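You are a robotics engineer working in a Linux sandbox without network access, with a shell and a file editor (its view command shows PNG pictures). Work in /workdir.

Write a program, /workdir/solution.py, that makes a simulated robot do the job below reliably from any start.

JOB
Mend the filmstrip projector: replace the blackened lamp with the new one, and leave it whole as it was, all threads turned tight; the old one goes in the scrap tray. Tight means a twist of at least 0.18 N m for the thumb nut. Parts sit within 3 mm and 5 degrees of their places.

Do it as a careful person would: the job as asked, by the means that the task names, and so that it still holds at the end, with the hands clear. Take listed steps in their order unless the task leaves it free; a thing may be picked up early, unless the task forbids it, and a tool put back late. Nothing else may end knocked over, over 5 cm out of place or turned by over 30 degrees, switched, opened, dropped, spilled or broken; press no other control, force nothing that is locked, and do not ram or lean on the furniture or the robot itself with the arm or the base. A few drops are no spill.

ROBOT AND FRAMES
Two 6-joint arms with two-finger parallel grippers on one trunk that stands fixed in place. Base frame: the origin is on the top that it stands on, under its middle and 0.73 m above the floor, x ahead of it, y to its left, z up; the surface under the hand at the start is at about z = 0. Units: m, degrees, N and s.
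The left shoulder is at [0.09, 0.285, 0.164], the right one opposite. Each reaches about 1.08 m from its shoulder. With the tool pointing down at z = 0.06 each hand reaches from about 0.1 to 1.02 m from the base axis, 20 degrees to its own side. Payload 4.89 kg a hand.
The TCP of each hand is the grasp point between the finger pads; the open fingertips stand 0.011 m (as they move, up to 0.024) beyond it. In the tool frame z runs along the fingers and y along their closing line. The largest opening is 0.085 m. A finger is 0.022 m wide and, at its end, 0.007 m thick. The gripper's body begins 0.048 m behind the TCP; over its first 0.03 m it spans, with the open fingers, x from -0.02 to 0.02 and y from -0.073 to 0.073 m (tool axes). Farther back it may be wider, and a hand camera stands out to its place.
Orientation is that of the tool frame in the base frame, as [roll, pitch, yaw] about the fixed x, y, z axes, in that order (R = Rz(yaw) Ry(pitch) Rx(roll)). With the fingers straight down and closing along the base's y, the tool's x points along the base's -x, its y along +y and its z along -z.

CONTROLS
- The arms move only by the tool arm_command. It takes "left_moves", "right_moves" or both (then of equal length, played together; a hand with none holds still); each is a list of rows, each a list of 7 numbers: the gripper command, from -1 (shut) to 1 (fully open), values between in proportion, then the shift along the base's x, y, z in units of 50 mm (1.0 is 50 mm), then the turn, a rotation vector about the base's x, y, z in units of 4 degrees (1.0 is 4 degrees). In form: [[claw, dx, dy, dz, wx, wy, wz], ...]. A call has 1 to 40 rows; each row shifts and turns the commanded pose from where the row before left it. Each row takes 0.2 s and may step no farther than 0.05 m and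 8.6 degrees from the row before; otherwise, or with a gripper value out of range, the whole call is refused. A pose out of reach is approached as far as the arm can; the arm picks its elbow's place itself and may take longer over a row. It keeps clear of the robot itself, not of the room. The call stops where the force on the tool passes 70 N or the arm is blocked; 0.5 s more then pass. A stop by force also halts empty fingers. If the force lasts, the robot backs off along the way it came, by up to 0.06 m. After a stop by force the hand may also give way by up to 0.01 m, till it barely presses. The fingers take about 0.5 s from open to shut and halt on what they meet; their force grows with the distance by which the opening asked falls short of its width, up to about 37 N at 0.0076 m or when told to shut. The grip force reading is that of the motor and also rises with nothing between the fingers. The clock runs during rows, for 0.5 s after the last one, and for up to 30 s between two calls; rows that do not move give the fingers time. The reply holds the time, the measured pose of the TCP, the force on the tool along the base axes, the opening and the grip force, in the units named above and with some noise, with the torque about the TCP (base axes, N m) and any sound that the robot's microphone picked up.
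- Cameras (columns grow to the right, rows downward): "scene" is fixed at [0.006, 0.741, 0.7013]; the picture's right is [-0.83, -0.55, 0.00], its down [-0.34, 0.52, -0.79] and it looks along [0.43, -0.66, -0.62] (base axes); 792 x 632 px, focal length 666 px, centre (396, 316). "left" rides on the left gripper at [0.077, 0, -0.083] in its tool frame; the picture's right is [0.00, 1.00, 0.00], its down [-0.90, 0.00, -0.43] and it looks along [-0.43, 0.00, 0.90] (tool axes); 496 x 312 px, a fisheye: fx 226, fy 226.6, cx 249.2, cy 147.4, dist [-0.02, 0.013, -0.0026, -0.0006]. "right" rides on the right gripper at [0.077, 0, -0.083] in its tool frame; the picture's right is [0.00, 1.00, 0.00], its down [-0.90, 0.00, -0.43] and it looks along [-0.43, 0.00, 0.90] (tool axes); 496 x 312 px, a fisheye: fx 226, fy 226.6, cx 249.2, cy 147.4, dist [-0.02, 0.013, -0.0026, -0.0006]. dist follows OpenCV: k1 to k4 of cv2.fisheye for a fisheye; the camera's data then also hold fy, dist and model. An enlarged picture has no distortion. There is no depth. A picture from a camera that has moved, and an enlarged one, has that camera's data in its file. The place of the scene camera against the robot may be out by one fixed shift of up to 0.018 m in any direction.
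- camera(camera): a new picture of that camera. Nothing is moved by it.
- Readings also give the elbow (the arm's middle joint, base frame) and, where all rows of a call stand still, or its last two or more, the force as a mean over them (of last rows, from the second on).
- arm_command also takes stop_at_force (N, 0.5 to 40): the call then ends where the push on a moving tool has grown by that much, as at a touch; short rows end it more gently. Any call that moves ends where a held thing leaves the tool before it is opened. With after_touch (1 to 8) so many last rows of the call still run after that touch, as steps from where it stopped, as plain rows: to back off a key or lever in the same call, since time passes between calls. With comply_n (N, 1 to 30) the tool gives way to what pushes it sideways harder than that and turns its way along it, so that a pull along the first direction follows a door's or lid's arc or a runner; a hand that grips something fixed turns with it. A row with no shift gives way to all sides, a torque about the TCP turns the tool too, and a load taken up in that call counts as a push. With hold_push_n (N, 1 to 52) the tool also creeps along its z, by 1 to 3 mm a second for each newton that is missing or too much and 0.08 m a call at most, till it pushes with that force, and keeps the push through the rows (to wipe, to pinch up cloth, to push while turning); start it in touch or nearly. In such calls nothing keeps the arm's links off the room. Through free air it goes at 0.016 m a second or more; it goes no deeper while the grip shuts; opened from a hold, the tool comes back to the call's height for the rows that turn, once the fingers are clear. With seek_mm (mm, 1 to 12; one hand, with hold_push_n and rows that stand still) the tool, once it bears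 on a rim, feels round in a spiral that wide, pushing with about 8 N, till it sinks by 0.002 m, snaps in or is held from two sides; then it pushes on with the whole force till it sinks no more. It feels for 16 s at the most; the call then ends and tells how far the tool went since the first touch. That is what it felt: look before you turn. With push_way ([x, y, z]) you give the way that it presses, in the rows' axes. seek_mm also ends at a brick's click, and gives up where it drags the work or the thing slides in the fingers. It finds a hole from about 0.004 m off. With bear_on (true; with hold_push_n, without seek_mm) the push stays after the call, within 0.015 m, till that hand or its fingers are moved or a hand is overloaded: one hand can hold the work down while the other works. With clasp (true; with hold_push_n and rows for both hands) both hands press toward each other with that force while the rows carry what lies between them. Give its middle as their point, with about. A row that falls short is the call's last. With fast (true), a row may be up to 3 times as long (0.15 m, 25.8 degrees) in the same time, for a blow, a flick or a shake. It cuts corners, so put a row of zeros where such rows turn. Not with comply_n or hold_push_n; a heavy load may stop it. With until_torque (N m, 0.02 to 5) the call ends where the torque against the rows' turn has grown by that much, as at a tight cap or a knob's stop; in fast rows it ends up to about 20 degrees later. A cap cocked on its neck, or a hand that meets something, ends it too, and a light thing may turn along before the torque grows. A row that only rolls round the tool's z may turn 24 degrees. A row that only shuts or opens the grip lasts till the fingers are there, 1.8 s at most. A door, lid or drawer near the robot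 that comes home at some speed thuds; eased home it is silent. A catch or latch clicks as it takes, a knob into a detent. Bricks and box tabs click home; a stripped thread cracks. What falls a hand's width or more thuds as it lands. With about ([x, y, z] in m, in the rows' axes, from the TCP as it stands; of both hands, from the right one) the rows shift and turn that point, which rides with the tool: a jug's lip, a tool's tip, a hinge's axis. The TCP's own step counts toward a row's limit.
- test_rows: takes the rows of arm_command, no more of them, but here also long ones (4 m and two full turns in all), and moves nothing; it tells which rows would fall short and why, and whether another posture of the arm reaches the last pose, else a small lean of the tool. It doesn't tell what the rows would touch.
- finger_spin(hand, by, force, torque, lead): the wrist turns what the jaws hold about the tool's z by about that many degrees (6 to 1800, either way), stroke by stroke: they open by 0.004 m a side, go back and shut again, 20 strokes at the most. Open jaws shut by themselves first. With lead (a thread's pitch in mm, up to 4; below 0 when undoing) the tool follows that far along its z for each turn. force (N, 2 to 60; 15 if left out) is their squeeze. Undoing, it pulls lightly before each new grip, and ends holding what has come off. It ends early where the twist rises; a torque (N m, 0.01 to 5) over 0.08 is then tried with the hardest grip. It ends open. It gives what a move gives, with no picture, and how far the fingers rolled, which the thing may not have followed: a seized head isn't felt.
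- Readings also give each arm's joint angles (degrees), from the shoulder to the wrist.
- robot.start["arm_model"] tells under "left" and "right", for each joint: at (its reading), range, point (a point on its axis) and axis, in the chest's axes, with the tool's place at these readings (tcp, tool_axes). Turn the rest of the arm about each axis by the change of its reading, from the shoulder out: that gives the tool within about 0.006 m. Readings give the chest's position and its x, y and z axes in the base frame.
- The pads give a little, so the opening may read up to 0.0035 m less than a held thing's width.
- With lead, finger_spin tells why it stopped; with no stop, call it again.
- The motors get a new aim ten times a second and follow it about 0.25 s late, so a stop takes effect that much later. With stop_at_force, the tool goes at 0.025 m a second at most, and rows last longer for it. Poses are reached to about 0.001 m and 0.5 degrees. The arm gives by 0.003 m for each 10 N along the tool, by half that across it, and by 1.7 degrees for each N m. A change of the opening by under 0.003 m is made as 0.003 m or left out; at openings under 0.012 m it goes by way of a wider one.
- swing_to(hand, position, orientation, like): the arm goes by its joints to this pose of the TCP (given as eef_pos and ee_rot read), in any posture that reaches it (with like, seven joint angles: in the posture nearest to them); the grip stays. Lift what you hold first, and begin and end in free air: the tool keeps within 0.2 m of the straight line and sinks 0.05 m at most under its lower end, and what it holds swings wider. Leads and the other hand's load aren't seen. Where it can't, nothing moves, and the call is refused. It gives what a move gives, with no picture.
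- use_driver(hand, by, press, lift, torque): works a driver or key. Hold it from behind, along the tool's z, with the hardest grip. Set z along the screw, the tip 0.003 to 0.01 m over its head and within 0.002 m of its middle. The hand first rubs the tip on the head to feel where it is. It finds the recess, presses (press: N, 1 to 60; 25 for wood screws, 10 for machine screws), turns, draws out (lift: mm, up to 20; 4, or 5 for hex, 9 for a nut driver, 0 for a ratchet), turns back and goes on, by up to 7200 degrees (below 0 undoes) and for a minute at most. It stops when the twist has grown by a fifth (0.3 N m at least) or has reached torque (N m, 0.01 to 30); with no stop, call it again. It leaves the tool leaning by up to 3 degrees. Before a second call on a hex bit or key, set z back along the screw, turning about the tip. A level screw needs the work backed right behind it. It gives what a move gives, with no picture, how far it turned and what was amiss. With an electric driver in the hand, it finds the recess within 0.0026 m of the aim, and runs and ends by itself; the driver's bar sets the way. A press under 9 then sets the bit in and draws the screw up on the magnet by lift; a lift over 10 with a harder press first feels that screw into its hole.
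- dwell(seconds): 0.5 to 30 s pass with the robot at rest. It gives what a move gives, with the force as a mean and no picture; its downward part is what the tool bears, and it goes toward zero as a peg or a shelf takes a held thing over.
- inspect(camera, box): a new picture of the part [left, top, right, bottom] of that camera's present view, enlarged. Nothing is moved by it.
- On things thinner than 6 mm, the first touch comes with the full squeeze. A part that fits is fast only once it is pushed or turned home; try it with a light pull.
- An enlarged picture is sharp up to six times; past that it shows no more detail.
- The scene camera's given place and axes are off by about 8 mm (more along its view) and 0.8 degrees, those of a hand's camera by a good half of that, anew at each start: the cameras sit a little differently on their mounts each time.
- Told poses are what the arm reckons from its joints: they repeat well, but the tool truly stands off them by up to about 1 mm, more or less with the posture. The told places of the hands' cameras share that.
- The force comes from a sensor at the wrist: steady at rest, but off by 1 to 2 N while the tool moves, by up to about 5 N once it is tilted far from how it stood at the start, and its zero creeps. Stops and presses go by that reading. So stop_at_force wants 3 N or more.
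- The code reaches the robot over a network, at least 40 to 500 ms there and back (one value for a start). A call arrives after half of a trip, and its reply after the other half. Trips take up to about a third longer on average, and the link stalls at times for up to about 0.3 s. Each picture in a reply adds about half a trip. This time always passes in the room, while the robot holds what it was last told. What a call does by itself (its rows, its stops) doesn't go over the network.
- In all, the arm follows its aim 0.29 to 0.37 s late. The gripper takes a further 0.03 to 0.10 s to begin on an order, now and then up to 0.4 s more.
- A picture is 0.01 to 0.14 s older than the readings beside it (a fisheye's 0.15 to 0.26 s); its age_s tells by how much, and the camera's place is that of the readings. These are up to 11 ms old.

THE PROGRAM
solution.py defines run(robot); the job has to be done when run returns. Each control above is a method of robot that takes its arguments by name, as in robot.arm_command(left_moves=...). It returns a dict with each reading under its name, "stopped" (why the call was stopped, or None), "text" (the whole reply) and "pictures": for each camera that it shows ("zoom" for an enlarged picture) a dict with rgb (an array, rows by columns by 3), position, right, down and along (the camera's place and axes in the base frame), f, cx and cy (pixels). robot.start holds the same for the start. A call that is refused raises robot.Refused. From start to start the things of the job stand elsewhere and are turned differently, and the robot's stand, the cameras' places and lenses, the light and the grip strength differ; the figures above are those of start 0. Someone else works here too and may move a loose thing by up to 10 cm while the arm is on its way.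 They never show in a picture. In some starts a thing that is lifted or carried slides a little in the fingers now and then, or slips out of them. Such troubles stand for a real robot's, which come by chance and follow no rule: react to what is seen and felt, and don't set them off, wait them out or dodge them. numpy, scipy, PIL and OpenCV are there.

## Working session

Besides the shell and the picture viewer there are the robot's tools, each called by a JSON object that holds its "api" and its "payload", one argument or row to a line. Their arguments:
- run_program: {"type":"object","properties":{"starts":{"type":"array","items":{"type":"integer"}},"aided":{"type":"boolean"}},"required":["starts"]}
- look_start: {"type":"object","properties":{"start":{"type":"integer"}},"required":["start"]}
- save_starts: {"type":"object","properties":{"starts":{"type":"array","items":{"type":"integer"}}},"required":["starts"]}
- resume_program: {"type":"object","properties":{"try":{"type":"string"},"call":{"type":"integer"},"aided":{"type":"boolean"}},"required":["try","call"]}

Start 0 reads:
time: 0.0
left_eef_pos: [0.6427, 0.4115, 0.3358]
left_ee_rot: [-180.0, 0.0, 180.0]
left_contact_force: [0.0, -0.1, 0.0]
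left_torque: [0.01, -0.01, -0.01]
left_grip_width: 0.0853
left_finger_force: 0.1
left_joint angles: [-12.5, 10.2, 0.0, 80.4, 90.6, 90.0, -12.5]
left_elbow: [0.1349, 0.429, 0.582]
right_eef_pos: [0.4555, -0.1332, 0.3852]
right_ee_rot: [-180.0, 0.1, -180.0]
right_contact_force: [-0.2, 0.2, -0.1]
right_torque: [-0.02, -0.03, 0.0]
right_grip_width: 0.0853
right_finger_force: 0.1
right_joint angles: [20.0, -2.8, 0.0, 87.1, 84.4, 90.0, 20.0]
right_elbow: [0.038, -0.4199, 0.5889]
chest position: [-0.0, 0.0001, 0.1641]
chest axes: [[1.0, 0.0, 0.0], [0.0, 1.0, 0.0], [0.0, 0.0, 1.0]]
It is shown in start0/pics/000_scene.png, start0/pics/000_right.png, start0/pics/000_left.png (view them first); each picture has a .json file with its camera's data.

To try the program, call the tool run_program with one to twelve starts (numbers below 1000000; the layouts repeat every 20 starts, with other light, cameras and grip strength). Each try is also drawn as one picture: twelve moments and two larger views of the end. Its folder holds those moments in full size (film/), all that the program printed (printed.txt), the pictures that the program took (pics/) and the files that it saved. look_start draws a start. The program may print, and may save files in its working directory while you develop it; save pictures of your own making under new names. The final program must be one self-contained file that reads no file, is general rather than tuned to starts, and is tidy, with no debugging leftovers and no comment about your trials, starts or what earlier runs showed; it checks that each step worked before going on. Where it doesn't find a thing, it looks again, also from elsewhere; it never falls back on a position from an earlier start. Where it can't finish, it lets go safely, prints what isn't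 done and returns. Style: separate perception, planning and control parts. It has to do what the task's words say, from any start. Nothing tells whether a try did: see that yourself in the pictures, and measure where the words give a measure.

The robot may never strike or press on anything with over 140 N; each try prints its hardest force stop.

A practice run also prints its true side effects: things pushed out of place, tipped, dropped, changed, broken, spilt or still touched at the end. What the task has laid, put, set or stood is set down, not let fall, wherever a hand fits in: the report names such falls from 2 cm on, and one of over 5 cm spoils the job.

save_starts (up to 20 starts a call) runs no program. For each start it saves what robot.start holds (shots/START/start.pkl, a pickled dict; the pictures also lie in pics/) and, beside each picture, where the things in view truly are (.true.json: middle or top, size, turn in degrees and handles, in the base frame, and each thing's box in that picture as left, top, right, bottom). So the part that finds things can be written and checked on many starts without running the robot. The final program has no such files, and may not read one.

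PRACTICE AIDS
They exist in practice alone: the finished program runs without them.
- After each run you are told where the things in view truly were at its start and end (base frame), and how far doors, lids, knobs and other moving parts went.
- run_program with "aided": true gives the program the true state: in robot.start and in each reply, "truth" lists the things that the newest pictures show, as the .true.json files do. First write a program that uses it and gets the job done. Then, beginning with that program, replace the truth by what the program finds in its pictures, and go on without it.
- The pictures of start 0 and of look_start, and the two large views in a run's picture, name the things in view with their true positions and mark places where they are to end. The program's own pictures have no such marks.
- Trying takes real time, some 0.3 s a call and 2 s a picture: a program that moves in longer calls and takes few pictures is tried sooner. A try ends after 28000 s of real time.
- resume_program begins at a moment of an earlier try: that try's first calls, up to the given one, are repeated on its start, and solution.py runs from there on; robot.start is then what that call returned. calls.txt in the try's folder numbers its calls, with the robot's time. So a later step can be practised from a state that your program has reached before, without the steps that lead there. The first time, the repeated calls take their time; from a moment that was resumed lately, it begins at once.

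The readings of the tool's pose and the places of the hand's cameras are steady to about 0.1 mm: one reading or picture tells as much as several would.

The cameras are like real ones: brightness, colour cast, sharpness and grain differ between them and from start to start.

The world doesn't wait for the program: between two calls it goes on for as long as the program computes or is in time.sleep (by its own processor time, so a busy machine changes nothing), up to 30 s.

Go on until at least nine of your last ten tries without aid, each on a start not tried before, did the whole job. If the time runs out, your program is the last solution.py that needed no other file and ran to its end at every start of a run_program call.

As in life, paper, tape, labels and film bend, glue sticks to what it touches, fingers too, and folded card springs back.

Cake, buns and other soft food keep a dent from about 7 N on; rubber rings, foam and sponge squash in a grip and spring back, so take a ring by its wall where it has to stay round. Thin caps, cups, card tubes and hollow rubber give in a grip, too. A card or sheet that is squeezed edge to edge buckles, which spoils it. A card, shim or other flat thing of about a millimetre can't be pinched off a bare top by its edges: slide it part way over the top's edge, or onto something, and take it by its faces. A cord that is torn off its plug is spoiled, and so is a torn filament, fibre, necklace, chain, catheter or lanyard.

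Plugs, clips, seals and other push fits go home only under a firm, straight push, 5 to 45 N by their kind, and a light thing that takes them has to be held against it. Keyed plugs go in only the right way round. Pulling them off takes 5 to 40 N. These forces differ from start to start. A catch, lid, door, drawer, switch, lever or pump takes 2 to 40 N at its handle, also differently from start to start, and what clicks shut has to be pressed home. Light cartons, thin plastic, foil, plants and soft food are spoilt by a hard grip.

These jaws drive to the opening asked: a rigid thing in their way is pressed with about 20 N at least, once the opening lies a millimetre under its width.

```bash
cd /workdir && ls -laR . | head -50 && cat start0/pics/*.json; nproc; free -g; python3 -c "import cv2, scipy, numpy; print(cv2.__version__, scipy.__version__, numpy.__version__)"
```

```text
.:
total 16
drwxr-xr-x  4 agent agent 4096 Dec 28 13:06 .
drwxr-xr-x 22 root  root  4096 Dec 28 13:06 ..
drwxr-xr-x  2 agent agent 4096 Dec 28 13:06 pics
drwxr-xr-x  3 agent agent 4096 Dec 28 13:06 start0

./pics:
total 8
drwxr-xr-x 2 agent agent 4096 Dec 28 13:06 .
drwxr-xr-x 4 agent agent 4096 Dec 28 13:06 ..

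./start0:
total 12
drwxr-xr-x 3 agent agent 4096 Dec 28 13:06 .
drwxr-xr-x 4 agent agent 4096 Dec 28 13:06 ..
drwxr-xr-x 2 agent agent 4096 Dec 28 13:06 pics

./start0/pics:
total 1072
drwxr-xr-x 2 agent agent   4096 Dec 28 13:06 .
drwxr-xr-x 3 agent agent   4096 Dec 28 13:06 ..
-rw-r--r-- 1 agent agent    270 Jan  1  1970 000_left.json
-rw-r--r-- 1 agent agent 237389 Jan  1  1970 000_left.png
-rw-r--r-- 1 agent agent    270 Jan  1  1970 000_right.json
-rw-r--r-- 1 agent agent 215425 Jan  1  1970 000_right.png
-rw-r--r-- 1 agent agent    197 Jan  1  1970 000_scene.json
-rw-r--r-- 1 agent agent 618774 Jan  1  1970 000_scene.png
{"position": [0.5657, 0.4117, 0.4193], "right": [0.0007, 1.0, 0.0011], "down": [0.9025, -0.0011, 0.4307], "along": [0.4307, 0.0007, -0.9025], "f": 226.0, "cx": 249.2, "cy": 147.4, "fy": 226.6, "dist": [-0.02, 0.013, -0.0026, -0.0006], "model": "fisheye", "age_s": 0.217}{"position": [0.3794, -0.1326, 0.4677], "right": [0.0006, 1.0, 0.0014], "down": [0.9018, -0.0012, 0.4322], "along": [0.4322, 0.001, -0.9018], "f": 226.0, "cx": 249.2, "cy": 147.4, "fy": 226.6, "dist": [-0.02, 0.013, -0.0026, -0.0006], "model": "fisheye", "age_s": 0.242}{"position": [0.006, 0.741, 0.7013], "right": [-0.8344, -0.5511, 0.0], "down": [-0.3405, 0.5156, -0.7862], "along": [0.4333, -0.6561, -0.6179], "f": 666.2, "cx": 396.0, "cy": 316.0, "age_s": 0.105}2
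               total        used        free      shared  buff/cache   available
Mem:               3           0           3           0           0           3
Swap:              0           0           0
4.12.0 1.16.1 2.3.5
```

View /workdir/start0/pics/000_scene.png

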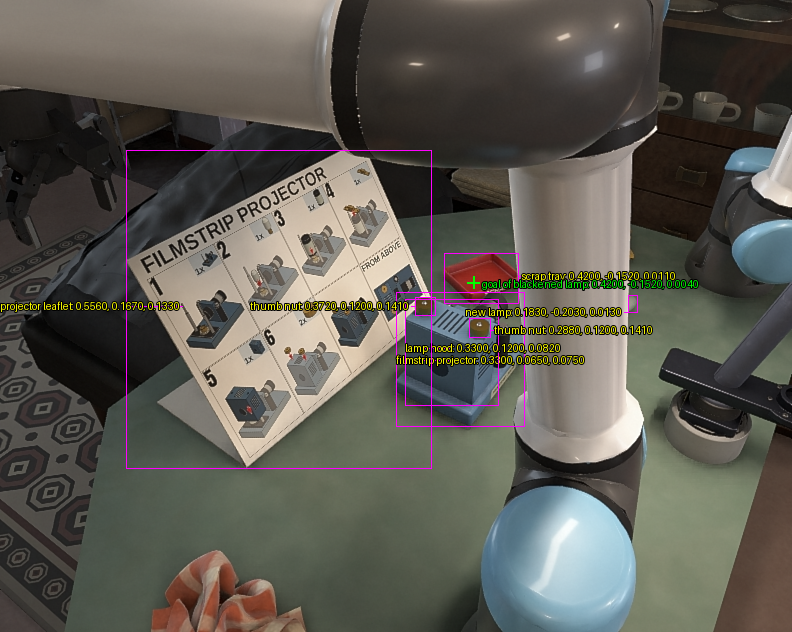

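View /workdir/start0/pics/000_right.png

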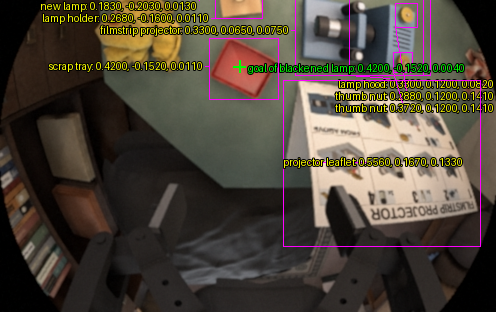

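View /workdir/start0/pics/000_left.png

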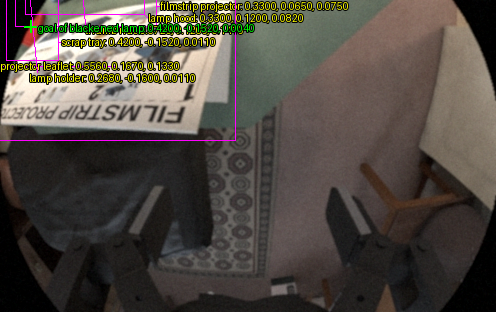

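{"api": "save_starts", "payload": {
  "starts": [0,1,2,3,4,5,6,7,8,9,10,11,12,13,14,15,16,17,18,19]
}}

```text
shots/0: start.pkl, pics/000_scene.true.json, pics/000_right.true.json, pics/000_left.true.json
shots/1: start.pkl, pics/000_scene.true.json, pics/000_right.true.json, pics/000_left.true.json
shots/2: start.pkl, pics/000_scene.true.json, pics/000_right.true.json, pics/000_left.true.json
shots/3: start.pkl, pics/000_scene.true.json, pics/000_right.true.json, pics/000_left.true.json
shots/4: start.pkl, pics/000_scene.true.json, pics/000_right.true.json, pics/000_left.true.json
shots/5: start.pkl, pics/000_scene.true.json, pics/000_right.true.json, pics/000_left.true.json
shots/6: start.pkl, pics/000_scene.true.json, pics/000_right.true.json, pics/000_left.true.json
shots/7: start.pkl, pics/000_scene.true.json, pics/000_right.true.json, pics/000_left.true.json
shots/8: start.pkl, pics/000_scene.true.json, pics/000_right.true.json, pics/000_left.true.json
shots/9: start.pkl, pics/000_scene.true.json, pics/000_right.true.json, pics/000_left.true.json
shots/10: start.pkl, pics/000_scene.true.json, pics/000_right.true.json, pics/000_left.true.json
shots/11: start.pkl, pics/000_scene.true.json, pics/000_right.true.json, pics/000_left.true.json
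shots/12: start.pkl, pics/000_scene.true.json, pics/000_right.true.json, pics/000_left.true.json
shots/13: start.pkl, pics/000_scene.true.json, pics/000_right.true.json, pics/000_left.true.json
shots/14: start.pkl, pics/000_scene.true.json, pics/000_right.true.json, pics/000_left.true.json
shots/15: start.pkl, pics/000_scene.true.json, pics/000_right.true.json, pics/000_left.true.json
shots/16: start.pkl, pics/000_scene.true.json, pics/000_right.true.json, pics/000_left.true.json
shots/17: start.pkl, pics/000_scene.true.json, pics/000_right.true.json, pics/000_left.true.json
shots/18: start.pkl, pics/000_scene.true.json, pics/000_right.true.json, pics/000_left.true.json
shots/19: start.pkl, pics/000_scene.true.json, pics/000_right.true.json, pics/000_left.true.json
```

```bash
cd /workdir && ls -R shots/0; cat shots/0/pics/000_scene.true.json; echo; python3 -c "
import pickle
s=pickle.load(open('shots/0/start.pkl','rb'))
for k,v in s.items():
    if k=='pictures':
        for c,p in v.items(): print(c,{a:(b.shape if a=='rgb' else b) for a,b in p.items()})
    else: print(k,v)
"
```

```text
shots/0:
pics
start.pkl

shots/0/pics:
000_left.json
000_left.png
000_left.true.json
000_right.json
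000_right.png
000_right.true.json
000_scene.json
000_scene.png
000_scene.true.json
{"time_s": 0.0, "things": [{"name": "filmstrip projector", "centre": [0.33, 0.065, 0.075], "size": [0.2, 0.125, 0.15], "yaw": -90.0, "tilt": 0, "foot_top_z": [0.0, 0.15], "box": [396, 292, 524, 426]}, {"name": "lamp hood", "centre": [0.33, 0.12, 0.082], "size": [0.058, 0.11, 0.104], "yaw": -90.0, "tilt": 0, "foot_top_z": [0.03, 0.134], "box": [405, 299, 498, 405]}, {"name": "new lamp", "centre": [0.183, -0.203, 0.013], "size": [0.025, 0.025, 0.062], "yaw": 166.0, "tilt": 90, "foot_top_z": [-0.004, 0.029], "box": [628, 295, 637, 312]}, {"name": "thumb nut", "centre": [0.288, 0.12, 0.141], "size": [0.027, 0.027, 0.014], "yaw": -90.0, "tilt": 0, "foot_top_z": [0.134, 0.148], "box": [469, 318, 490, 337]}, {"name": "thumb nut", "centre": [0.372, 0.12, 0.141], "size": [0.027, 0.027, 0.014], "yaw": -90.0, "tilt": 0, "foot_top_z": [0.134, 0.148], "box": [415, 297, 435, 315]}, {"name": "scrap tray", "top": [0.42, -0.152, 0.004], "size": [0.1, 0.08], "yaw": -117.0}, {"name": "projector leaflet", "centre": [0.556, 0.167, 0.133], "size": [0.42, 0.193, 0.265], "yaw": -94.0, "tilt": 0, "foot_top_z": [0.0, 0.265], "box": [126, 150, 431, 468]}, {"name": "scrap tray", "centre": [0.42, -0.152, 0.011], "size": [0.11, 0.09, 0.022], "yaw": -117.0, "tilt": 0, "foot_top_z": [0.0, 0.022], "box": [444, 253, 518, 303]}, {"name": "lamp holder", "centre": [0.268, -0.16, 0.011], "size": [0.08, 0.08, 0.022], "yaw": -83.0, "tilt": 0, "foot_top_z": [0.0, 0.022]}]}
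stopped None
text time: 0.0
left_eef_pos: [0.6427, 0.4115, 0.3358]
left_ee_rot: [-180.0, 0.0, 180.0]
left_contact_force: [0.0, -0.1, 0.0]
left_torque: [0.01, -0.01, -0.01]
left_grip_width: 0.0853
left_finger_force: 0.1
left_joint angles: [-12.5, 10.2, 0.0, 80.4, 90.6, 90.0, -12.5]
left_elbow: [0.1349, 0.429, 0.582]
right_eef_pos: [0.4555, -0.1332, 0.3852]
right_ee_rot: [-180.0, 0.1, -180.0]
right_contact_force: [-0.2, 0.2, -0.1]
right_torque: [-0.02, -0.03, 0.0]
right_grip_width: 0.0853
right_finger_force: 0.1
right_joint angles: [20.0, -2.8, 0.0, 87.1, 84.4, 90.0, 20.0]
right_elbow: [0.038, -0.4199, 0.5889]
chest position: [-0.0, 0.0001, 0.1641]
chest axes: [[1.0, 0.0, 0.0], [0.0, 1.0, 0.0], [0.0, 0.0, 1.0]]
time 0.0
left_eef_pos [0.6427, 0.4115, 0.3358]
left_ee_rot [-180.0, 0.0, 180.0]
left_contact_force [0.0, -0.1, 0.0]
left_torque [0.01, -0.01, -0.01]
left_grip_width 0.0853
left_finger_force 0.1
left_joint angles [-12.5, 10.2, 0.0, 80.4, 90.6, 90.0, -12.5]
left_elbow [0.1349, 0.429, 0.582]
right_eef_pos [0.4555, -0.1332, 0.3852]
right_ee_rot [-180.0, 0.1, -180.0]
right_contact_force [-0.2, 0.2, -0.1]
right_torque [-0.02, -0.03, 0.0]
right_grip_width 0.0853
right_finger_force 0.1
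right_joint angles [20.0, -2.8, 0.0, 87.1, 84.4, 90.0, 20.0]
right_elbow [0.038, -0.4199, 0.5889]
chest position [-0.0, 0.0001, 0.1641]
chest axes [[1.0, 0.0, 0.0], [0.0, 1.0, 0.0], [0.0, 0.0, 1.0]]
scene {'position': array([0.006 , 0.741 , 0.7013]), 'right': array([-0.8344, -0.5511,  0.    ]), 'down': array([-0.3405,  0.5156, -0.7862]), 'along': array([ 0.4333, -0.6561, -0.6179]), 'f': 666.2, 'cx': 396.0, 'cy': 316.0, 'age_s': 0.105, 'rgb': (632, 792, 3)}
right {'position': array([ 0.3794, -0.1326,  0.4677]), 'right': array([6.0e-04, 1.0e+00, 1.4e-03]), 'down': array([ 0.9018, -0.0012,  0.4322]), 'along': array([ 0.4322,  0.001 , -0.9018]), 'f': 226.0, 'cx': 249.2, 'cy': 147.4, 'fy': 226.6, 'dist': array([-0.02  ,  0.013 , -0.0026, -0.0006]), 'model': 'fisheye', 'age_s': 0.242, 'rgb': (312, 496, 3)}
left {'position': array([0.5657, 0.4117, 0.4193]), 'right': array([7.0e-04, 1.0e+00, 1.1e-03]), 'down': array([ 0.9025, -0.0011,  0.4307]), 'along': array([ 4.307e-01,  7.000e-04, -9.025e-01]), 'f': 226.0, 'cx': 249.2, 'cy': 147.4, 'fy': 226.6, 'dist': array([-0.02  ,  0.013 , -0.0026, -0.0006]), 'model': 'fisheye', 'age_s': 0.217, 'rgb': (312, 496, 3)}
arm_model {'left': {'at': [-12.48, 10.2, 0.01, 80.43, 90.59, 90.01, -12.46], 'range': [[-170.0, 170.0], [-95.0, 112.0], [0.0, 0.0], [2.0, 164.0], [-66.0, 273.0], [-170.0, 170.0], [-175.0, 175.0]], 'point': [[0.06, 0.42, 0.0], [0.0898, 0.2853, 0.0], [0.0898, 0.2853, 0.0], [0.135, 0.4294, 0.4183], [0.5177, 0.5141, 0.414], [0.5451, 0.3901, 0.414], [0.6427, 0.4117, 0.3139]], 'axis': [[0.0, 0.0, -1.0], [-0.216, 0.9764, 0.0], [0.0, 0.0, 0.0], [-0.216, 0.9764, 0.0], [0.216, -0.9764, 0.0], [0.9764, 0.216, -0.0007], [0.0007, 0.0, 1.0]], 'slides': [False, False, False, False, False, False, False], 'tcp': [0.6426, 0.4117, 0.1719], 'tool_axes':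 [[-1.0, -0.0003, 0.0007], [-0.0003, 1.0, 0.0], [-0.0007, 0.0, -1.0]]}, 'right': {'at': [20.02, -2.77, 0.0, 87.1, 84.39, 90.0, 20.01], 'range': [[-170.0, 170.0], [-95.0, 112.0], [0.0, 0.0], [2.0, 164.0], [-66.0, 273.0], [-170.0, 170.0], [-175.0, 175.0]], 'point': [[0.06, -0.42, 0.0], [0.0128, -0.2903, 0.0], [0.0128, -0.2903, 0.0], [0.0383, -0.4205, 0.4245], [0.4048, -0.2869, 0.4632], [0.3613, -0.1676, 0.4632], [0.4554, -0.1333, 0.3633]], 'axis': [[0.0, 0.0, 1.0], [-0.3424, 0.9396, 0.0], [0.0, 0.0, 0.0], [-0.3424, 0.9396, 0.0], [0.3424, -0.9396, 0.0], [-0.9396, -0.3424, -0.001], [0.0009, 0.0004, -1.0]], 'slides': [False, False, False, False, False, False, False], 'tcp': [0.4555, -0.1332, 0.2213], 'tool_axes': [[-1.0, -0.0001, -0.0009], [-0.0001, 1.0, 0.0004], [0.0009, 0.0004, -1.0]]}}
```

```bash
cd /workdir && python3 -c "
import pickle, json, cv2, numpy as np
for i in range(20):
    s=pickle.load(open(f'shots/{i}/start.pkl','rb'))
    th={}
    for c in ['scene','left','right']:
        for t in json.load(open(f'shots/{i}/pics/000_{c}.true.json'))['things']:
            th[(t['name'],str(t.get('centre',t.get('top'))))]=t
    print('---',i,s['left_eef_pos'],s['right_eef_pos'],s['left_ee_rot'],s['right_ee_rot'],s['pictures']['scene']['position'], s['chest position'])
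    for k,t in sorted(th.items()):
        print('   ',t['name'],t.get('centre'),t.get('top',''),t['size'],t['yaw'],t.get('tilt'))
ims=[pickle.load(open(f'shots/{i}/start.pkl','rb'))['pictures']['scene']['rgb'][:,:,::-1] for i in range(20)]
for k in range(5):
    cv2.imwrite(f'pics/m{k}.png',np.vstack([np.hstack(ims[4*k:4*k+2]),np.hstack(ims[4*k+2:4*k+4])]))
"
```

```text
--- 0 [0.6427, 0.4115, 0.3358] [0.4555, -0.1332, 0.3852] [-180.0, 0.0, 180.0] [-180.0, 0.1, -180.0] [0.006  0.741  0.7013] [-0.0, 0.0001, 0.1641]
    filmstrip projector [0.33, 0.065, 0.075]  [0.2, 0.125, 0.15] -90.0 0
    lamp holder [0.268, -0.16, 0.011]  [0.08, 0.08, 0.022] -83.0 0
    lamp hood [0.33, 0.12, 0.082]  [0.058, 0.11, 0.104] -90.0 0
    new lamp [0.183, -0.203, 0.013]  [0.025, 0.025, 0.062] 166.0 90
    projector leaflet [0.556, 0.167, 0.133]  [0.42, 0.193, 0.265] -94.0 0
    scrap tray None [0.42, -0.152, 0.004] [0.1, 0.08] -117.0 None
    scrap tray [0.42, -0.152, 0.011]  [0.11, 0.09, 0.022] -117.0 0
    thumb nut [0.288, 0.12, 0.141]  [0.027, 0.027, 0.014] -90.0 0
    thumb nut [0.372, 0.12, 0.141]  [0.027, 0.027, 0.014] -90.0 0
--- 1 [0.6046, 0.4007, 0.3356] [0.5298, -0.183, 0.4022] [-180.0, 0.0, 180.0] [179.9, 0.1, -179.9] [-0.0729 -0.0034  0.829 ] [0.0001, 0.0002, 0.164]
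    filmstrip projector [0.33, 0.065, 0.075]  [0.2, 0.125, 0.15] -90.0 0
    lamp hood [0.33, 0.12, 0.082]  [0.058, 0.11, 0.104] -90.0 0
    new lamp [0.325, -0.218, 0.023]  [0.025, 0.025, 0.062] 70.0 90
    projector leaflet [0.567, 0.131, 0.133]  [0.42, 0.193, 0.265] -86.0 0
    scrap tray None [0.458, -0.215, 0.004] [0.1, 0.08] -72.0 None
    scrap tray [0.458, -0.215, 0.011]  [0.11, 0.09, 0.022] -72.0 0
    thumb nut [0.288, 0.12, 0.141]  [0.027, 0.027, 0.014] -90.0 0
    thumb nut [0.372, 0.12, 0.141]  [0.027, 0.027, 0.014] -90.0 0
--- 2 [0.4937, 0.2662, 0.3802] [0.5517, -0.1002, 0.3143] [180.0, 0.0, 180.0] [180.0, -0.1, -180.0] [0.0276 0.6951 0.6233] [-0.0002, 0.0001, 0.1639]
    filmstrip projector [0.33, 0.065, 0.075]  [0.2, 0.125, 0.15] -90.0 0
    lamp holder [0.294, -0.185, 0.011]  [0.08, 0.08, 0.022] -113.0 0
    lamp hood [0.33, 0.12, 0.082]  [0.058, 0.11, 0.104] -90.0 0
    new lamp [0.292, -0.143, 0.023]  [0.025, 0.025, 0.062] 153.0 90
    projector leaflet [0.576, 0.149, 0.133]  [0.42, 0.193, 0.265] -98.0 0
    scrap tray None [0.44, -0.173, 0.004] [0.1, 0.08] -61.0 None
    scrap tray [0.44, -0.173, 0.011]  [0.11, 0.09, 0.022] -61.0 0
    thumb nut [0.288, 0.12, 0.141]  [0.027, 0.027, 0.014] -90.0 0
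    thumb nut [0.372, 0.12, 0.141]  [0.027, 0.027, 0.014] -90.0 0
--- 3 [0.4892, 0.2746, 0.3385] [0.5524, -0.0979, 0.3272] [-180.0, 0.0, 180.0] [-180.0, 0.0, -180.0] [0.0677 0.1891 0.9528] [-0.0001, 0.0001, 0.164]
    filmstrip projector [0.33, 0.065, 0.075]  [0.2, 0.125, 0.15] -90.0 0
    lamp holder [0.296, -0.216, 0.011]  [0.08, 0.08, 0.022] -87.0 0
    lamp hood [0.33, 0.12, 0.082]  [0.058, 0.11, 0.104] -90.0 0
    new lamp [0.25, -0.127, 0.013]  [0.025, 0.025, 0.062] -33.0 90
    projector leaflet [0.568, 0.138, 0.133]  [0.42, 0.193, 0.265] -82.0 0
    scrap tray None [0.435, -0.162, 0.004] [0.1, 0.08] -91.0 None
    scrap tray [0.435, -0.162, 0.011]  [0.11, 0.09, 0.022] -91.0 0
    thumb nut [0.288, 0.12, 0.141]  [0.027, 0.027, 0.014] -90.0 0
    thumb nut [0.372, 0.12, 0.141]  [0.027, 0.027, 0.014] -90.0 0
--- 4 [0.4803, 0.2899, 0.3905] [0.5471, -0.1261, 0.3231] [-180.0, 0.0, -180.0] [-180.0, 0.2, -180.0] [-0.0966  0.6531  0.5159] [0.0003, 0.0002, 0.164]
    filmstrip projector [0.33, 0.065, 0.075]  [0.2, 0.125, 0.15] -90.0 0
    lamp holder [0.302, -0.198, 0.011]  [0.08, 0.08, 0.022] -69.0 0
    lamp hood [0.33, 0.12, 0.082]  [0.058, 0.11, 0.104] -90.0 0
    new lamp [0.236, -0.184, 0.015]  [0.025, 0.025, 0.062] -132.0 98
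    projector leaflet [0.598, 0.039, 0.133]  [0.42, 0.193, 0.265] -91.0 0
    scrap tray None [0.418, -0.198, 0.004] [0.1, 0.08] -89.0 None
    scrap tray [0.418, -0.198, 0.011]  [0.11, 0.09, 0.022] -89.0 0
    thumb nut [0.288, 0.12, 0.141]  [0.027, 0.027, 0.014] -90.0 0
    thumb nut [0.372, 0.12, 0.141]  [0.027, 0.027, 0.014] -90.0 0
--- 5 [0.4945, 0.2646, 0.4062] [0.5455, -0.131, 0.3404] [-180.0, 0.0, 179.9] [180.0, 0.0, -180.0] [0.1823 0.6458 0.686 ] [0.0002, -0.0, 0.1641]
    filmstrip projector [0.33, 0.065, 0.075]  [0.2, 0.125, 0.15] -90.0 0
    lamp holder [0.27, -0.161, 0.011]  [0.08, 0.08, 0.022] -93.0 0
    lamp hood [0.33, 0.12, 0.082]  [0.058, 0.11, 0.104] -90.0 0
    new lamp [0.252, -0.188, 0.023]  [0.025, 0.025, 0.062] 113.0 90
    projector leaflet [0.559, 0.129, 0.133]  [0.42, 0.193, 0.265] -97.0 0
    scrap tray None [0.392, -0.207, 0.004] [0.1, 0.08] -101.0 None
    scrap tray [0.392, -0.207, 0.011]  [0.11, 0.09, 0.022] -101.0 0
    thumb nut [0.288, 0.12, 0.141]  [0.027, 0.027, 0.014] -90.0 0
    thumb nut [0.372, 0.12, 0.141]  [0.027, 0.027, 0.014] -90.0 0
--- 6 [0.4936, 0.2667, 0.3538] [0.5541, -0.087, 0.3068] [-180.0, 0.0, 180.0] [180.0, 0.0, 179.9] [0.0689 0.1286 0.9684] [0.0, -0.0, 0.164]
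    filmstrip projector [0.33, 0.065, 0.075]  [0.2, 0.125, 0.15] -90.0 0
    lamp holder [0.286, -0.206, 0.011]  [0.08, 0.08, 0.022] -101.0 0
    lamp hood [0.33, 0.12, 0.082]  [0.058, 0.11, 0.104] -90.0 0
    new lamp [0.225, -0.22, 0.015]  [0.025, 0.025, 0.062] -124.0 99
    projector leaflet [0.561, 0.155, 0.133]  [0.42, 0.193, 0.265] -85.0 0
    scrap tray None [0.439, -0.163, 0.004] [0.1, 0.08] -77.0 None
    scrap tray [0.439, -0.163, 0.011]  [0.11, 0.09, 0.022] -77.0 0
    thumb nut [0.288, 0.12, 0.141]  [0.027, 0.027, 0.014] -90.0 0
    thumb nut [0.372, 0.12, 0.141]  [0.027, 0.027, 0.014] -90.0 0
--- 7 [0.5305, 0.353, 0.3965] [0.5318, -0.1782, 0.3939] [180.0, 0.0, 180.0] [180.0, -0.1, -180.0] [-0.0556  0.9076  0.985 ] [0.0001, -0.0001, 0.1639]
    filmstrip projector [0.33, 0.065, 0.075]  [0.2, 0.125, 0.15] -90.0 0
    lamp hood [0.33, 0.12, 0.082]  [0.058, 0.11, 0.104] -90.0 0
    new lamp [0.369, -0.212, 0.012]  [0.025, 0.025, 0.062] 145.0 90
    projector leaflet [0.555, 0.16, 0.133]  [0.42, 0.193, 0.265] -91.0 0
    scrap tray None [0.438, -0.202, 0.004] [0.1, 0.08] -115.0 None
    scrap tray [0.438, -0.202, 0.011]  [0.11, 0.09, 0.022] -115.0 0
    thumb nut [0.288, 0.12, 0.141]  [0.027, 0.027, 0.014] -90.0 0
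    thumb nut [0.372, 0.12, 0.141]  [0.027, 0.027, 0.014] -90.0 0
--- 8 [0.4997, 0.255, 0.3657] [0.4685, -0.0771, 0.4052] [180.0, 0.0, 180.0] [180.0, 0.0, 180.0] [-0.0424  0.3612  0.8704] [0.0002, 0.0, 0.1642]
    filmstrip projector [0.33, 0.065, 0.075]  [0.2, 0.125, 0.15] -90.0 0
    lamp hood [0.33, 0.12, 0.082]  [0.058, 0.11, 0.104] -90.0 0
    new lamp [0.317, -0.152, 0.022]  [0.025, 0.025, 0.062] -144.0 90
    projector leaflet [0.563, 0.108, 0.133]  [0.42, 0.193, 0.265] -91.0 0
    scrap tray None [0.431, -0.226, 0.004] [0.1, 0.08] -90.0 None
    scrap tray [0.431, -0.226, 0.011]  [0.11, 0.09, 0.022] -90.0 0
    thumb nut [0.288, 0.12, 0.141]  [0.027, 0.027, 0.014] -90.0 0
    thumb nut [0.372, 0.12, 0.141]  [0.027, 0.027, 0.014] -90.0 0
--- 9 [0.476, 0.3721, 0.3589] [0.5424, -0.1433, 0.3496] [179.9, 0.0, 180.0] [-180.0, 0.0, -180.0] [-0.0322  0.7111  0.6676] [-0.0, -0.0002, 0.164]Traceback (most recent call last):
  File "<string>", line 11, in <module>
    print('   ',t['name'],t.get('centre'),t.get('top',''),t['size'],t['yaw'],t.get('tilt'))
                                                          ~^^^^^^^^
KeyError: 'size'
```

```bash
cd /workdir && python3 -c "
import pickle, json, cv2, numpy as np
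for i in range(9,20):
    s=pickle.load(open(f'shots/{i}/start.pkl','rb'))
    th={}
    for c in ['scene','left','right']:
        for t in json.load(open(f'shots/{i}/pics/000_{c}.true.json'))['things']:
            th[(t['name'],str(t.get('centre',t.get('top'))))]=t
    print('---',i,s['left_eef_pos'],s['right_eef_pos'],s['pictures']['scene']['position'])
    for k,t in sorted(th.items()):
        if 'top' in t and 'size' in t: continue
        print('   ',t['name'],t.get('centre'),t.get('top',''),t.get('size'),t.get('yaw'),t.get('tilt')) if 'size' in t else print(t)
ims=[pickle.load(open(f'shots/{i}/start.pkl','rb'))['pictures']['scene']['rgb'][:,:,::-1] for i in range(20)]
print([i.shape for i in ims])
ims=[cv2.resize(i,(792,632)) for i in ims]
for k in range(5):
    cv2.imwrite(f'pics/m{k}.png',np.vstack([np.hstack(ims[4*k:4*k+2]),np.hstack(ims[4*k+2:4*k+4])]))
"
```

```text
--- 9 [0.476, 0.3721, 0.3589] [0.5424, -0.1433, 0.3496] [-0.0322  0.7111  0.6676]
{'name': 'checked cloth', 'centre': [0.329, 0.577, 0.022], 'corners': [[0.429, 0.56, 0.006], [0.278, 0.693, 0.028], [0.192, 0.629, 0.001], [0.297, 0.488, 0.001]], 'top_z': 0.069, 'own_corners': [[0.297, 0.488, 0.001], [0.413, 0.552, 0.001], [0.427, 0.58, 0.001], [0.192, 0.629, 0.001]], 'lies_open': 0.28, 'box': [461, 10, 497, 83]}
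    filmstrip projector [0.33, 0.065, 0.075]  [0.2, 0.125, 0.15] -90.0 0
    lamp holder [0.292, -0.186, 0.011]  [0.08, 0.08, 0.022] -77.0 0
    lamp hood [0.33, 0.12, 0.082]  [0.058, 0.11, 0.104] -90.0 0
    new lamp [0.321, -0.161, 0.023]  [0.025, 0.025, 0.062] -37.0 90
    projector leaflet [0.556, 0.127, 0.133]  [0.42, 0.193, 0.265] -93.0 0
    scrap tray [0.453, -0.178, 0.011]  [0.11, 0.09, 0.022] -69.0 0
    thumb nut [0.288, 0.12, 0.141]  [0.027, 0.027, 0.014] -90.0 0
    thumb nut [0.372, 0.12, 0.141]  [0.027, 0.027, 0.014] -90.0 0
--- 10 [0.56, 0.3903, 0.3961] [0.4666, -0.0866, 0.392] [0.0794 0.7795 0.6685]
    filmstrip projector [0.33, 0.065, 0.075]  [0.2, 0.125, 0.15] -90.0 0
    lamp holder [0.266, -0.171, 0.011]  [0.08, 0.08, 0.022] -63.0 0
    lamp hood [0.33, 0.12, 0.082]  [0.058, 0.11, 0.104] -90.0 0
    new lamp [0.282, -0.241, 0.012]  [0.025, 0.025, 0.062] -92.0 90
    projector leaflet [0.56, 0.15, 0.133]  [0.42, 0.193, 0.265] -103.0 0
    scrap tray [0.409, -0.19, 0.011]  [0.11, 0.09, 0.022] -97.0 0
    thumb nut [0.288, 0.12, 0.141]  [0.027, 0.027, 0.014] -90.0 0
    thumb nut [0.372, 0.12, 0.141]  [0.027, 0.027, 0.014] -90.0 0
--- 11 [0.5638, 0.3009, 0.3119] [0.5552, -0.0763, 0.3689] [-0.0758 -0.6775  0.3878]
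    filmstrip projector [0.33, 0.065, 0.075]  [0.2, 0.125, 0.15] -90.0 0
    lamp hood [0.33, 0.12, 0.082]  [0.058, 0.11, 0.104] -90.0 0
    new lamp [0.329, -0.188, 0.022]  [0.025, 0.025, 0.062] 171.0 90
    projector leaflet [0.581, 0.118, 0.133]  [0.42, 0.193, 0.265] -95.0 0
    scrap tray [0.423, -0.194, 0.011]  [0.11, 0.09, 0.022] -75.0 0
    thumb nut [0.288, 0.12, 0.141]  [0.027, 0.027, 0.014] -90.0 0
    thumb nut [0.372, 0.12, 0.141]  [0.027, 0.027, 0.014] -90.0 0
--- 12 [0.6085, 0.4501, 0.3514] [0.5553, -0.0764, 0.3666] [-0.1152 -0.672   0.3549]
    filmstrip projector [0.33, 0.065, 0.075]  [0.2, 0.125, 0.15] -90.0 0
    lamp hood [0.33, 0.12, 0.082]  [0.058, 0.11, 0.104] -90.0 0
    new lamp [0.279, -0.2, 0.023]  [0.025, 0.025, 0.062] 50.0 90
    projector leaflet [0.575, 0.098, 0.133]  [0.42, 0.193, 0.265] -89.0 0
    scrap tray [0.446, -0.197, 0.011]  [0.11, 0.09, 0.022] -107.0 0
    thumb nut [0.288, 0.12, 0.141]  [0.027, 0.027, 0.014] -90.0 0
    thumb nut [0.372, 0.12, 0.141]  [0.027, 0.027, 0.014] -90.0 0
--- 13 [0.5416, 0.3316, 0.3817] [0.5436, -0.1383, 0.3628] [-0.2139  0.9032  0.8612]
    filmstrip projector [0.33, 0.065, 0.075]  [0.2, 0.125, 0.15] -90.0 0
    lamp hood [0.33, 0.12, 0.082]  [0.058, 0.11, 0.104] -90.0 0
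    new lamp [0.286, -0.163, 0.017]  [0.025, 0.025, 0.062] 76.0 71
    projector leaflet [0.6, 0.105, 0.133]  [0.42, 0.193, 0.265] -90.0 0
    scrap tray [0.45, -0.205, 0.011]  [0.11, 0.09, 0.022] -118.0 0
    thumb nut [0.288, 0.12, 0.141]  [0.027, 0.027, 0.014] -90.0 0
    thumb nut [0.372, 0.12, 0.141]  [0.027, 0.027, 0.014] -90.0 0
--- 14 [0.5016, 0.3368, 0.3262] [0.4605, -0.1164, 0.397] [-0.3347  0.9249  0.6693]
{'name': 'checked cloth', 'centre': [0.329, 0.577, 0.022], 'corners': [[0.429, 0.56, 0.006], [0.278, 0.693, 0.028], [0.192, 0.629, 0.001], [0.297, 0.488, 0.001]], 'top_z': 0.069, 'own_corners': [[0.297, 0.488, 0.001], [0.413, 0.552, 0.001], [0.427, 0.58, 0.001], [0.192, 0.629, 0.001]], 'lies_open': 0.28, 'box': [436, 2, 500, 104]}
    filmstrip projector [0.33, 0.065, 0.075]  [0.2, 0.125, 0.15] -90.0 0
    lamp holder [0.296, -0.173, 0.011]  [0.08, 0.08, 0.022] -79.0 0
    lamp hood [0.33, 0.12, 0.082]  [0.058, 0.11, 0.104] -90.0 0
    new lamp [0.285, -0.278, 0.013]  [0.025, 0.025, 0.062] 104.0 90
    projector leaflet [0.563, 0.175, 0.133]  [0.42, 0.193, 0.265] -84.0 0
    scrap tray [0.452, -0.198, 0.011]  [0.11, 0.09, 0.022] -84.0 0
    thumb nut [0.288, 0.12, 0.141]  [0.027, 0.027, 0.014] -90.0 0
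    thumb nut [0.372, 0.12, 0.141]  [0.027, 0.027, 0.014] -90.0 0
--- 15 [0.5712, 0.3646, 0.372] [0.469, -0.0771, 0.3663] [-0.0879  0.998   0.8565]
    filmstrip projector [0.33, 0.065, 0.075]  [0.2, 0.125, 0.15] -90.0 0
    lamp holder [0.285, -0.213, 0.011]  [0.08, 0.08, 0.022] -98.0 0
    lamp hood [0.33, 0.12, 0.082]  [0.058, 0.11, 0.104] -90.0 0
    new lamp [0.318, -0.164, 0.012]  [0.025, 0.025, 0.062] 78.0 90
    projector leaflet [0.559, 0.133, 0.133]  [0.42, 0.193, 0.265] -103.0 0
    scrap tray [0.418, -0.205, 0.011]  [0.11, 0.09, 0.022] -85.0 0
    thumb nut [0.288, 0.12, 0.141]  [0.027, 0.027, 0.014] -90.0 0
    thumb nut [0.372, 0.12, 0.141]  [0.027, 0.027, 0.014] -90.0 0
--- 16 [0.4959, 0.2624, 0.3681] [0.464, -0.1013, 0.3777] [0.0476 0.2667 0.9768]
    filmstrip projector [0.33, 0.065, 0.075]  [0.2, 0.125, 0.15] -90.0 0
    lamp holder [0.281, -0.217, 0.011]  [0.08, 0.08, 0.022] -57.0 0
    lamp hood [0.33, 0.12, 0.082]  [0.058, 0.11, 0.104] -90.0 0
    new lamp [0.307, -0.231, 0.023]  [0.025, 0.025, 0.062] -149.0 90
    projector leaflet [0.578, 0.172, 0.133]  [0.42, 0.193, 0.265] -83.0 0
    scrap tray [0.425, -0.191, 0.011]  [0.11, 0.09, 0.022] -118.0 0
    thumb nut [0.288, 0.12, 0.141]  [0.027, 0.027, 0.014] -90.0 0
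    thumb nut [0.372, 0.12, 0.141]  [0.027, 0.027, 0.014] -90.0 0
--- 17 [0.4925, 0.3345, 0.3965] [0.4689, -0.0719, 0.4051] [-0.4773  1.2251  0.9622]
    filmstrip projector [0.33, 0.065, 0.075]  [0.2, 0.125, 0.15] -90.0 0
    lamp holder [0.295, -0.18, 0.011]  [0.08, 0.08, 0.022] -119.0 0
    lamp hood [0.33, 0.12, 0.082]  [0.058, 0.11, 0.104] -90.0 0
    new lamp [0.27, -0.204, 0.023]  [0.025, 0.025, 0.062] -55.0 90
    projector leaflet [0.59, 0.058, 0.133]  [0.42, 0.193, 0.265] -91.0 0
    scrap tray [0.421, -0.207, 0.011]  [0.11, 0.09, 0.022] -84.0 0
    thumb nut [0.288, 0.12, 0.141]  [0.027, 0.027, 0.014] -90.0 0
    thumb nut [0.372, 0.12, 0.141]  [0.027, 0.027, 0.014] -90.0 0
--- 18 [0.538, 0.3286, 0.3601] [0.5747, -0.1606, 0.3153] [-0.2002  0.8462  0.9048]
    filmstrip projector [0.33, 0.065, 0.075]  [0.2, 0.125, 0.15] -90.0 0
    lamp holder [0.281, -0.192, 0.011]  [0.08, 0.08, 0.022] -93.0 0
    lamp hood [0.33, 0.12, 0.082]  [0.058, 0.11, 0.104] -90.0 0
    new lamp [0.299, -0.113, 0.013]  [0.025, 0.025, 0.062] 131.0 90
    projector leaflet [0.573, 0.112, 0.133]  [0.42, 0.193, 0.265] -88.0 0
    scrap tray [0.449, -0.197, 0.011]  [0.11, 0.09, 0.022] -101.0 0
    thumb nut [0.288, 0.12, 0.141]  [0.027, 0.027, 0.014] -90.0 0
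    thumb nut [0.372, 0.12, 0.141]  [0.027, 0.027, 0.014] -90.0 0
{'name': 'yellow shirt', 'centre': [0.317, -0.379, 0.024], 'corners': [[0.416, -0.302, 0.002], [0.27, -0.305, 0.003], [0.248, -0.424, 0.013], [0.376, -0.476, 0.002]], 'top_z': 0.088, 'own_corners': [[0.221, -0.366, 0.005], [0.403, -0.291, 0.003], [0.36, -0.355, 0.008], [0.323, -0.434, 0.003]], 'lies_open': 0.2, 'neck': [0.293, -0.313, 0.001], 'box': [49, -90, 193, 45]}
--- 19 [0.528, 0.2954, 0.3327] [0.4644, -0.0983, 0.3801] [-0.0342  0.0161  0.9587]
    filmstrip projector [0.33, 0.065, 0.075]  [0.2, 0.125, 0.15] -90.0 0
    lamp holder [0.3, -0.182, 0.011]  [0.08, 0.08, 0.022] -114.0 0
    lamp hood [0.33, 0.12, 0.082]  [0.058, 0.11, 0.104] -90.0 0
    new lamp [0.294, -0.142, 0.023]  [0.025, 0.025, 0.062] -71.0 90
    projector leaflet [0.582, 0.144, 0.133]  [0.42, 0.193, 0.265] -96.0 0
    scrap tray [0.435, -0.16, 0.011]  [0.11, 0.09, 0.022] -77.0 0
    thumb nut [0.288, 0.12, 0.141]  [0.027, 0.027, 0.014] -90.0 0
    thumb nut [0.372, 0.12, 0.141]  [0.027, 0.027, 0.014] -90.0 0
[(632, 792, 3), (632, 792, 3), (632, 792, 3), (632, 792, 3), (632, 792, 3), (632, 792, 3), (632, 792, 3), (632, 792, 3), (632, 792, 3), (632, 792, 3), (632, 792, 3), (632, 792, 3), (632, 792, 3), (632, 792, 3), (632, 792, 3), (632, 792, 3), (632, 792, 3), (632, 792, 3), (632, 792, 3), (632, 792, 3)]
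```

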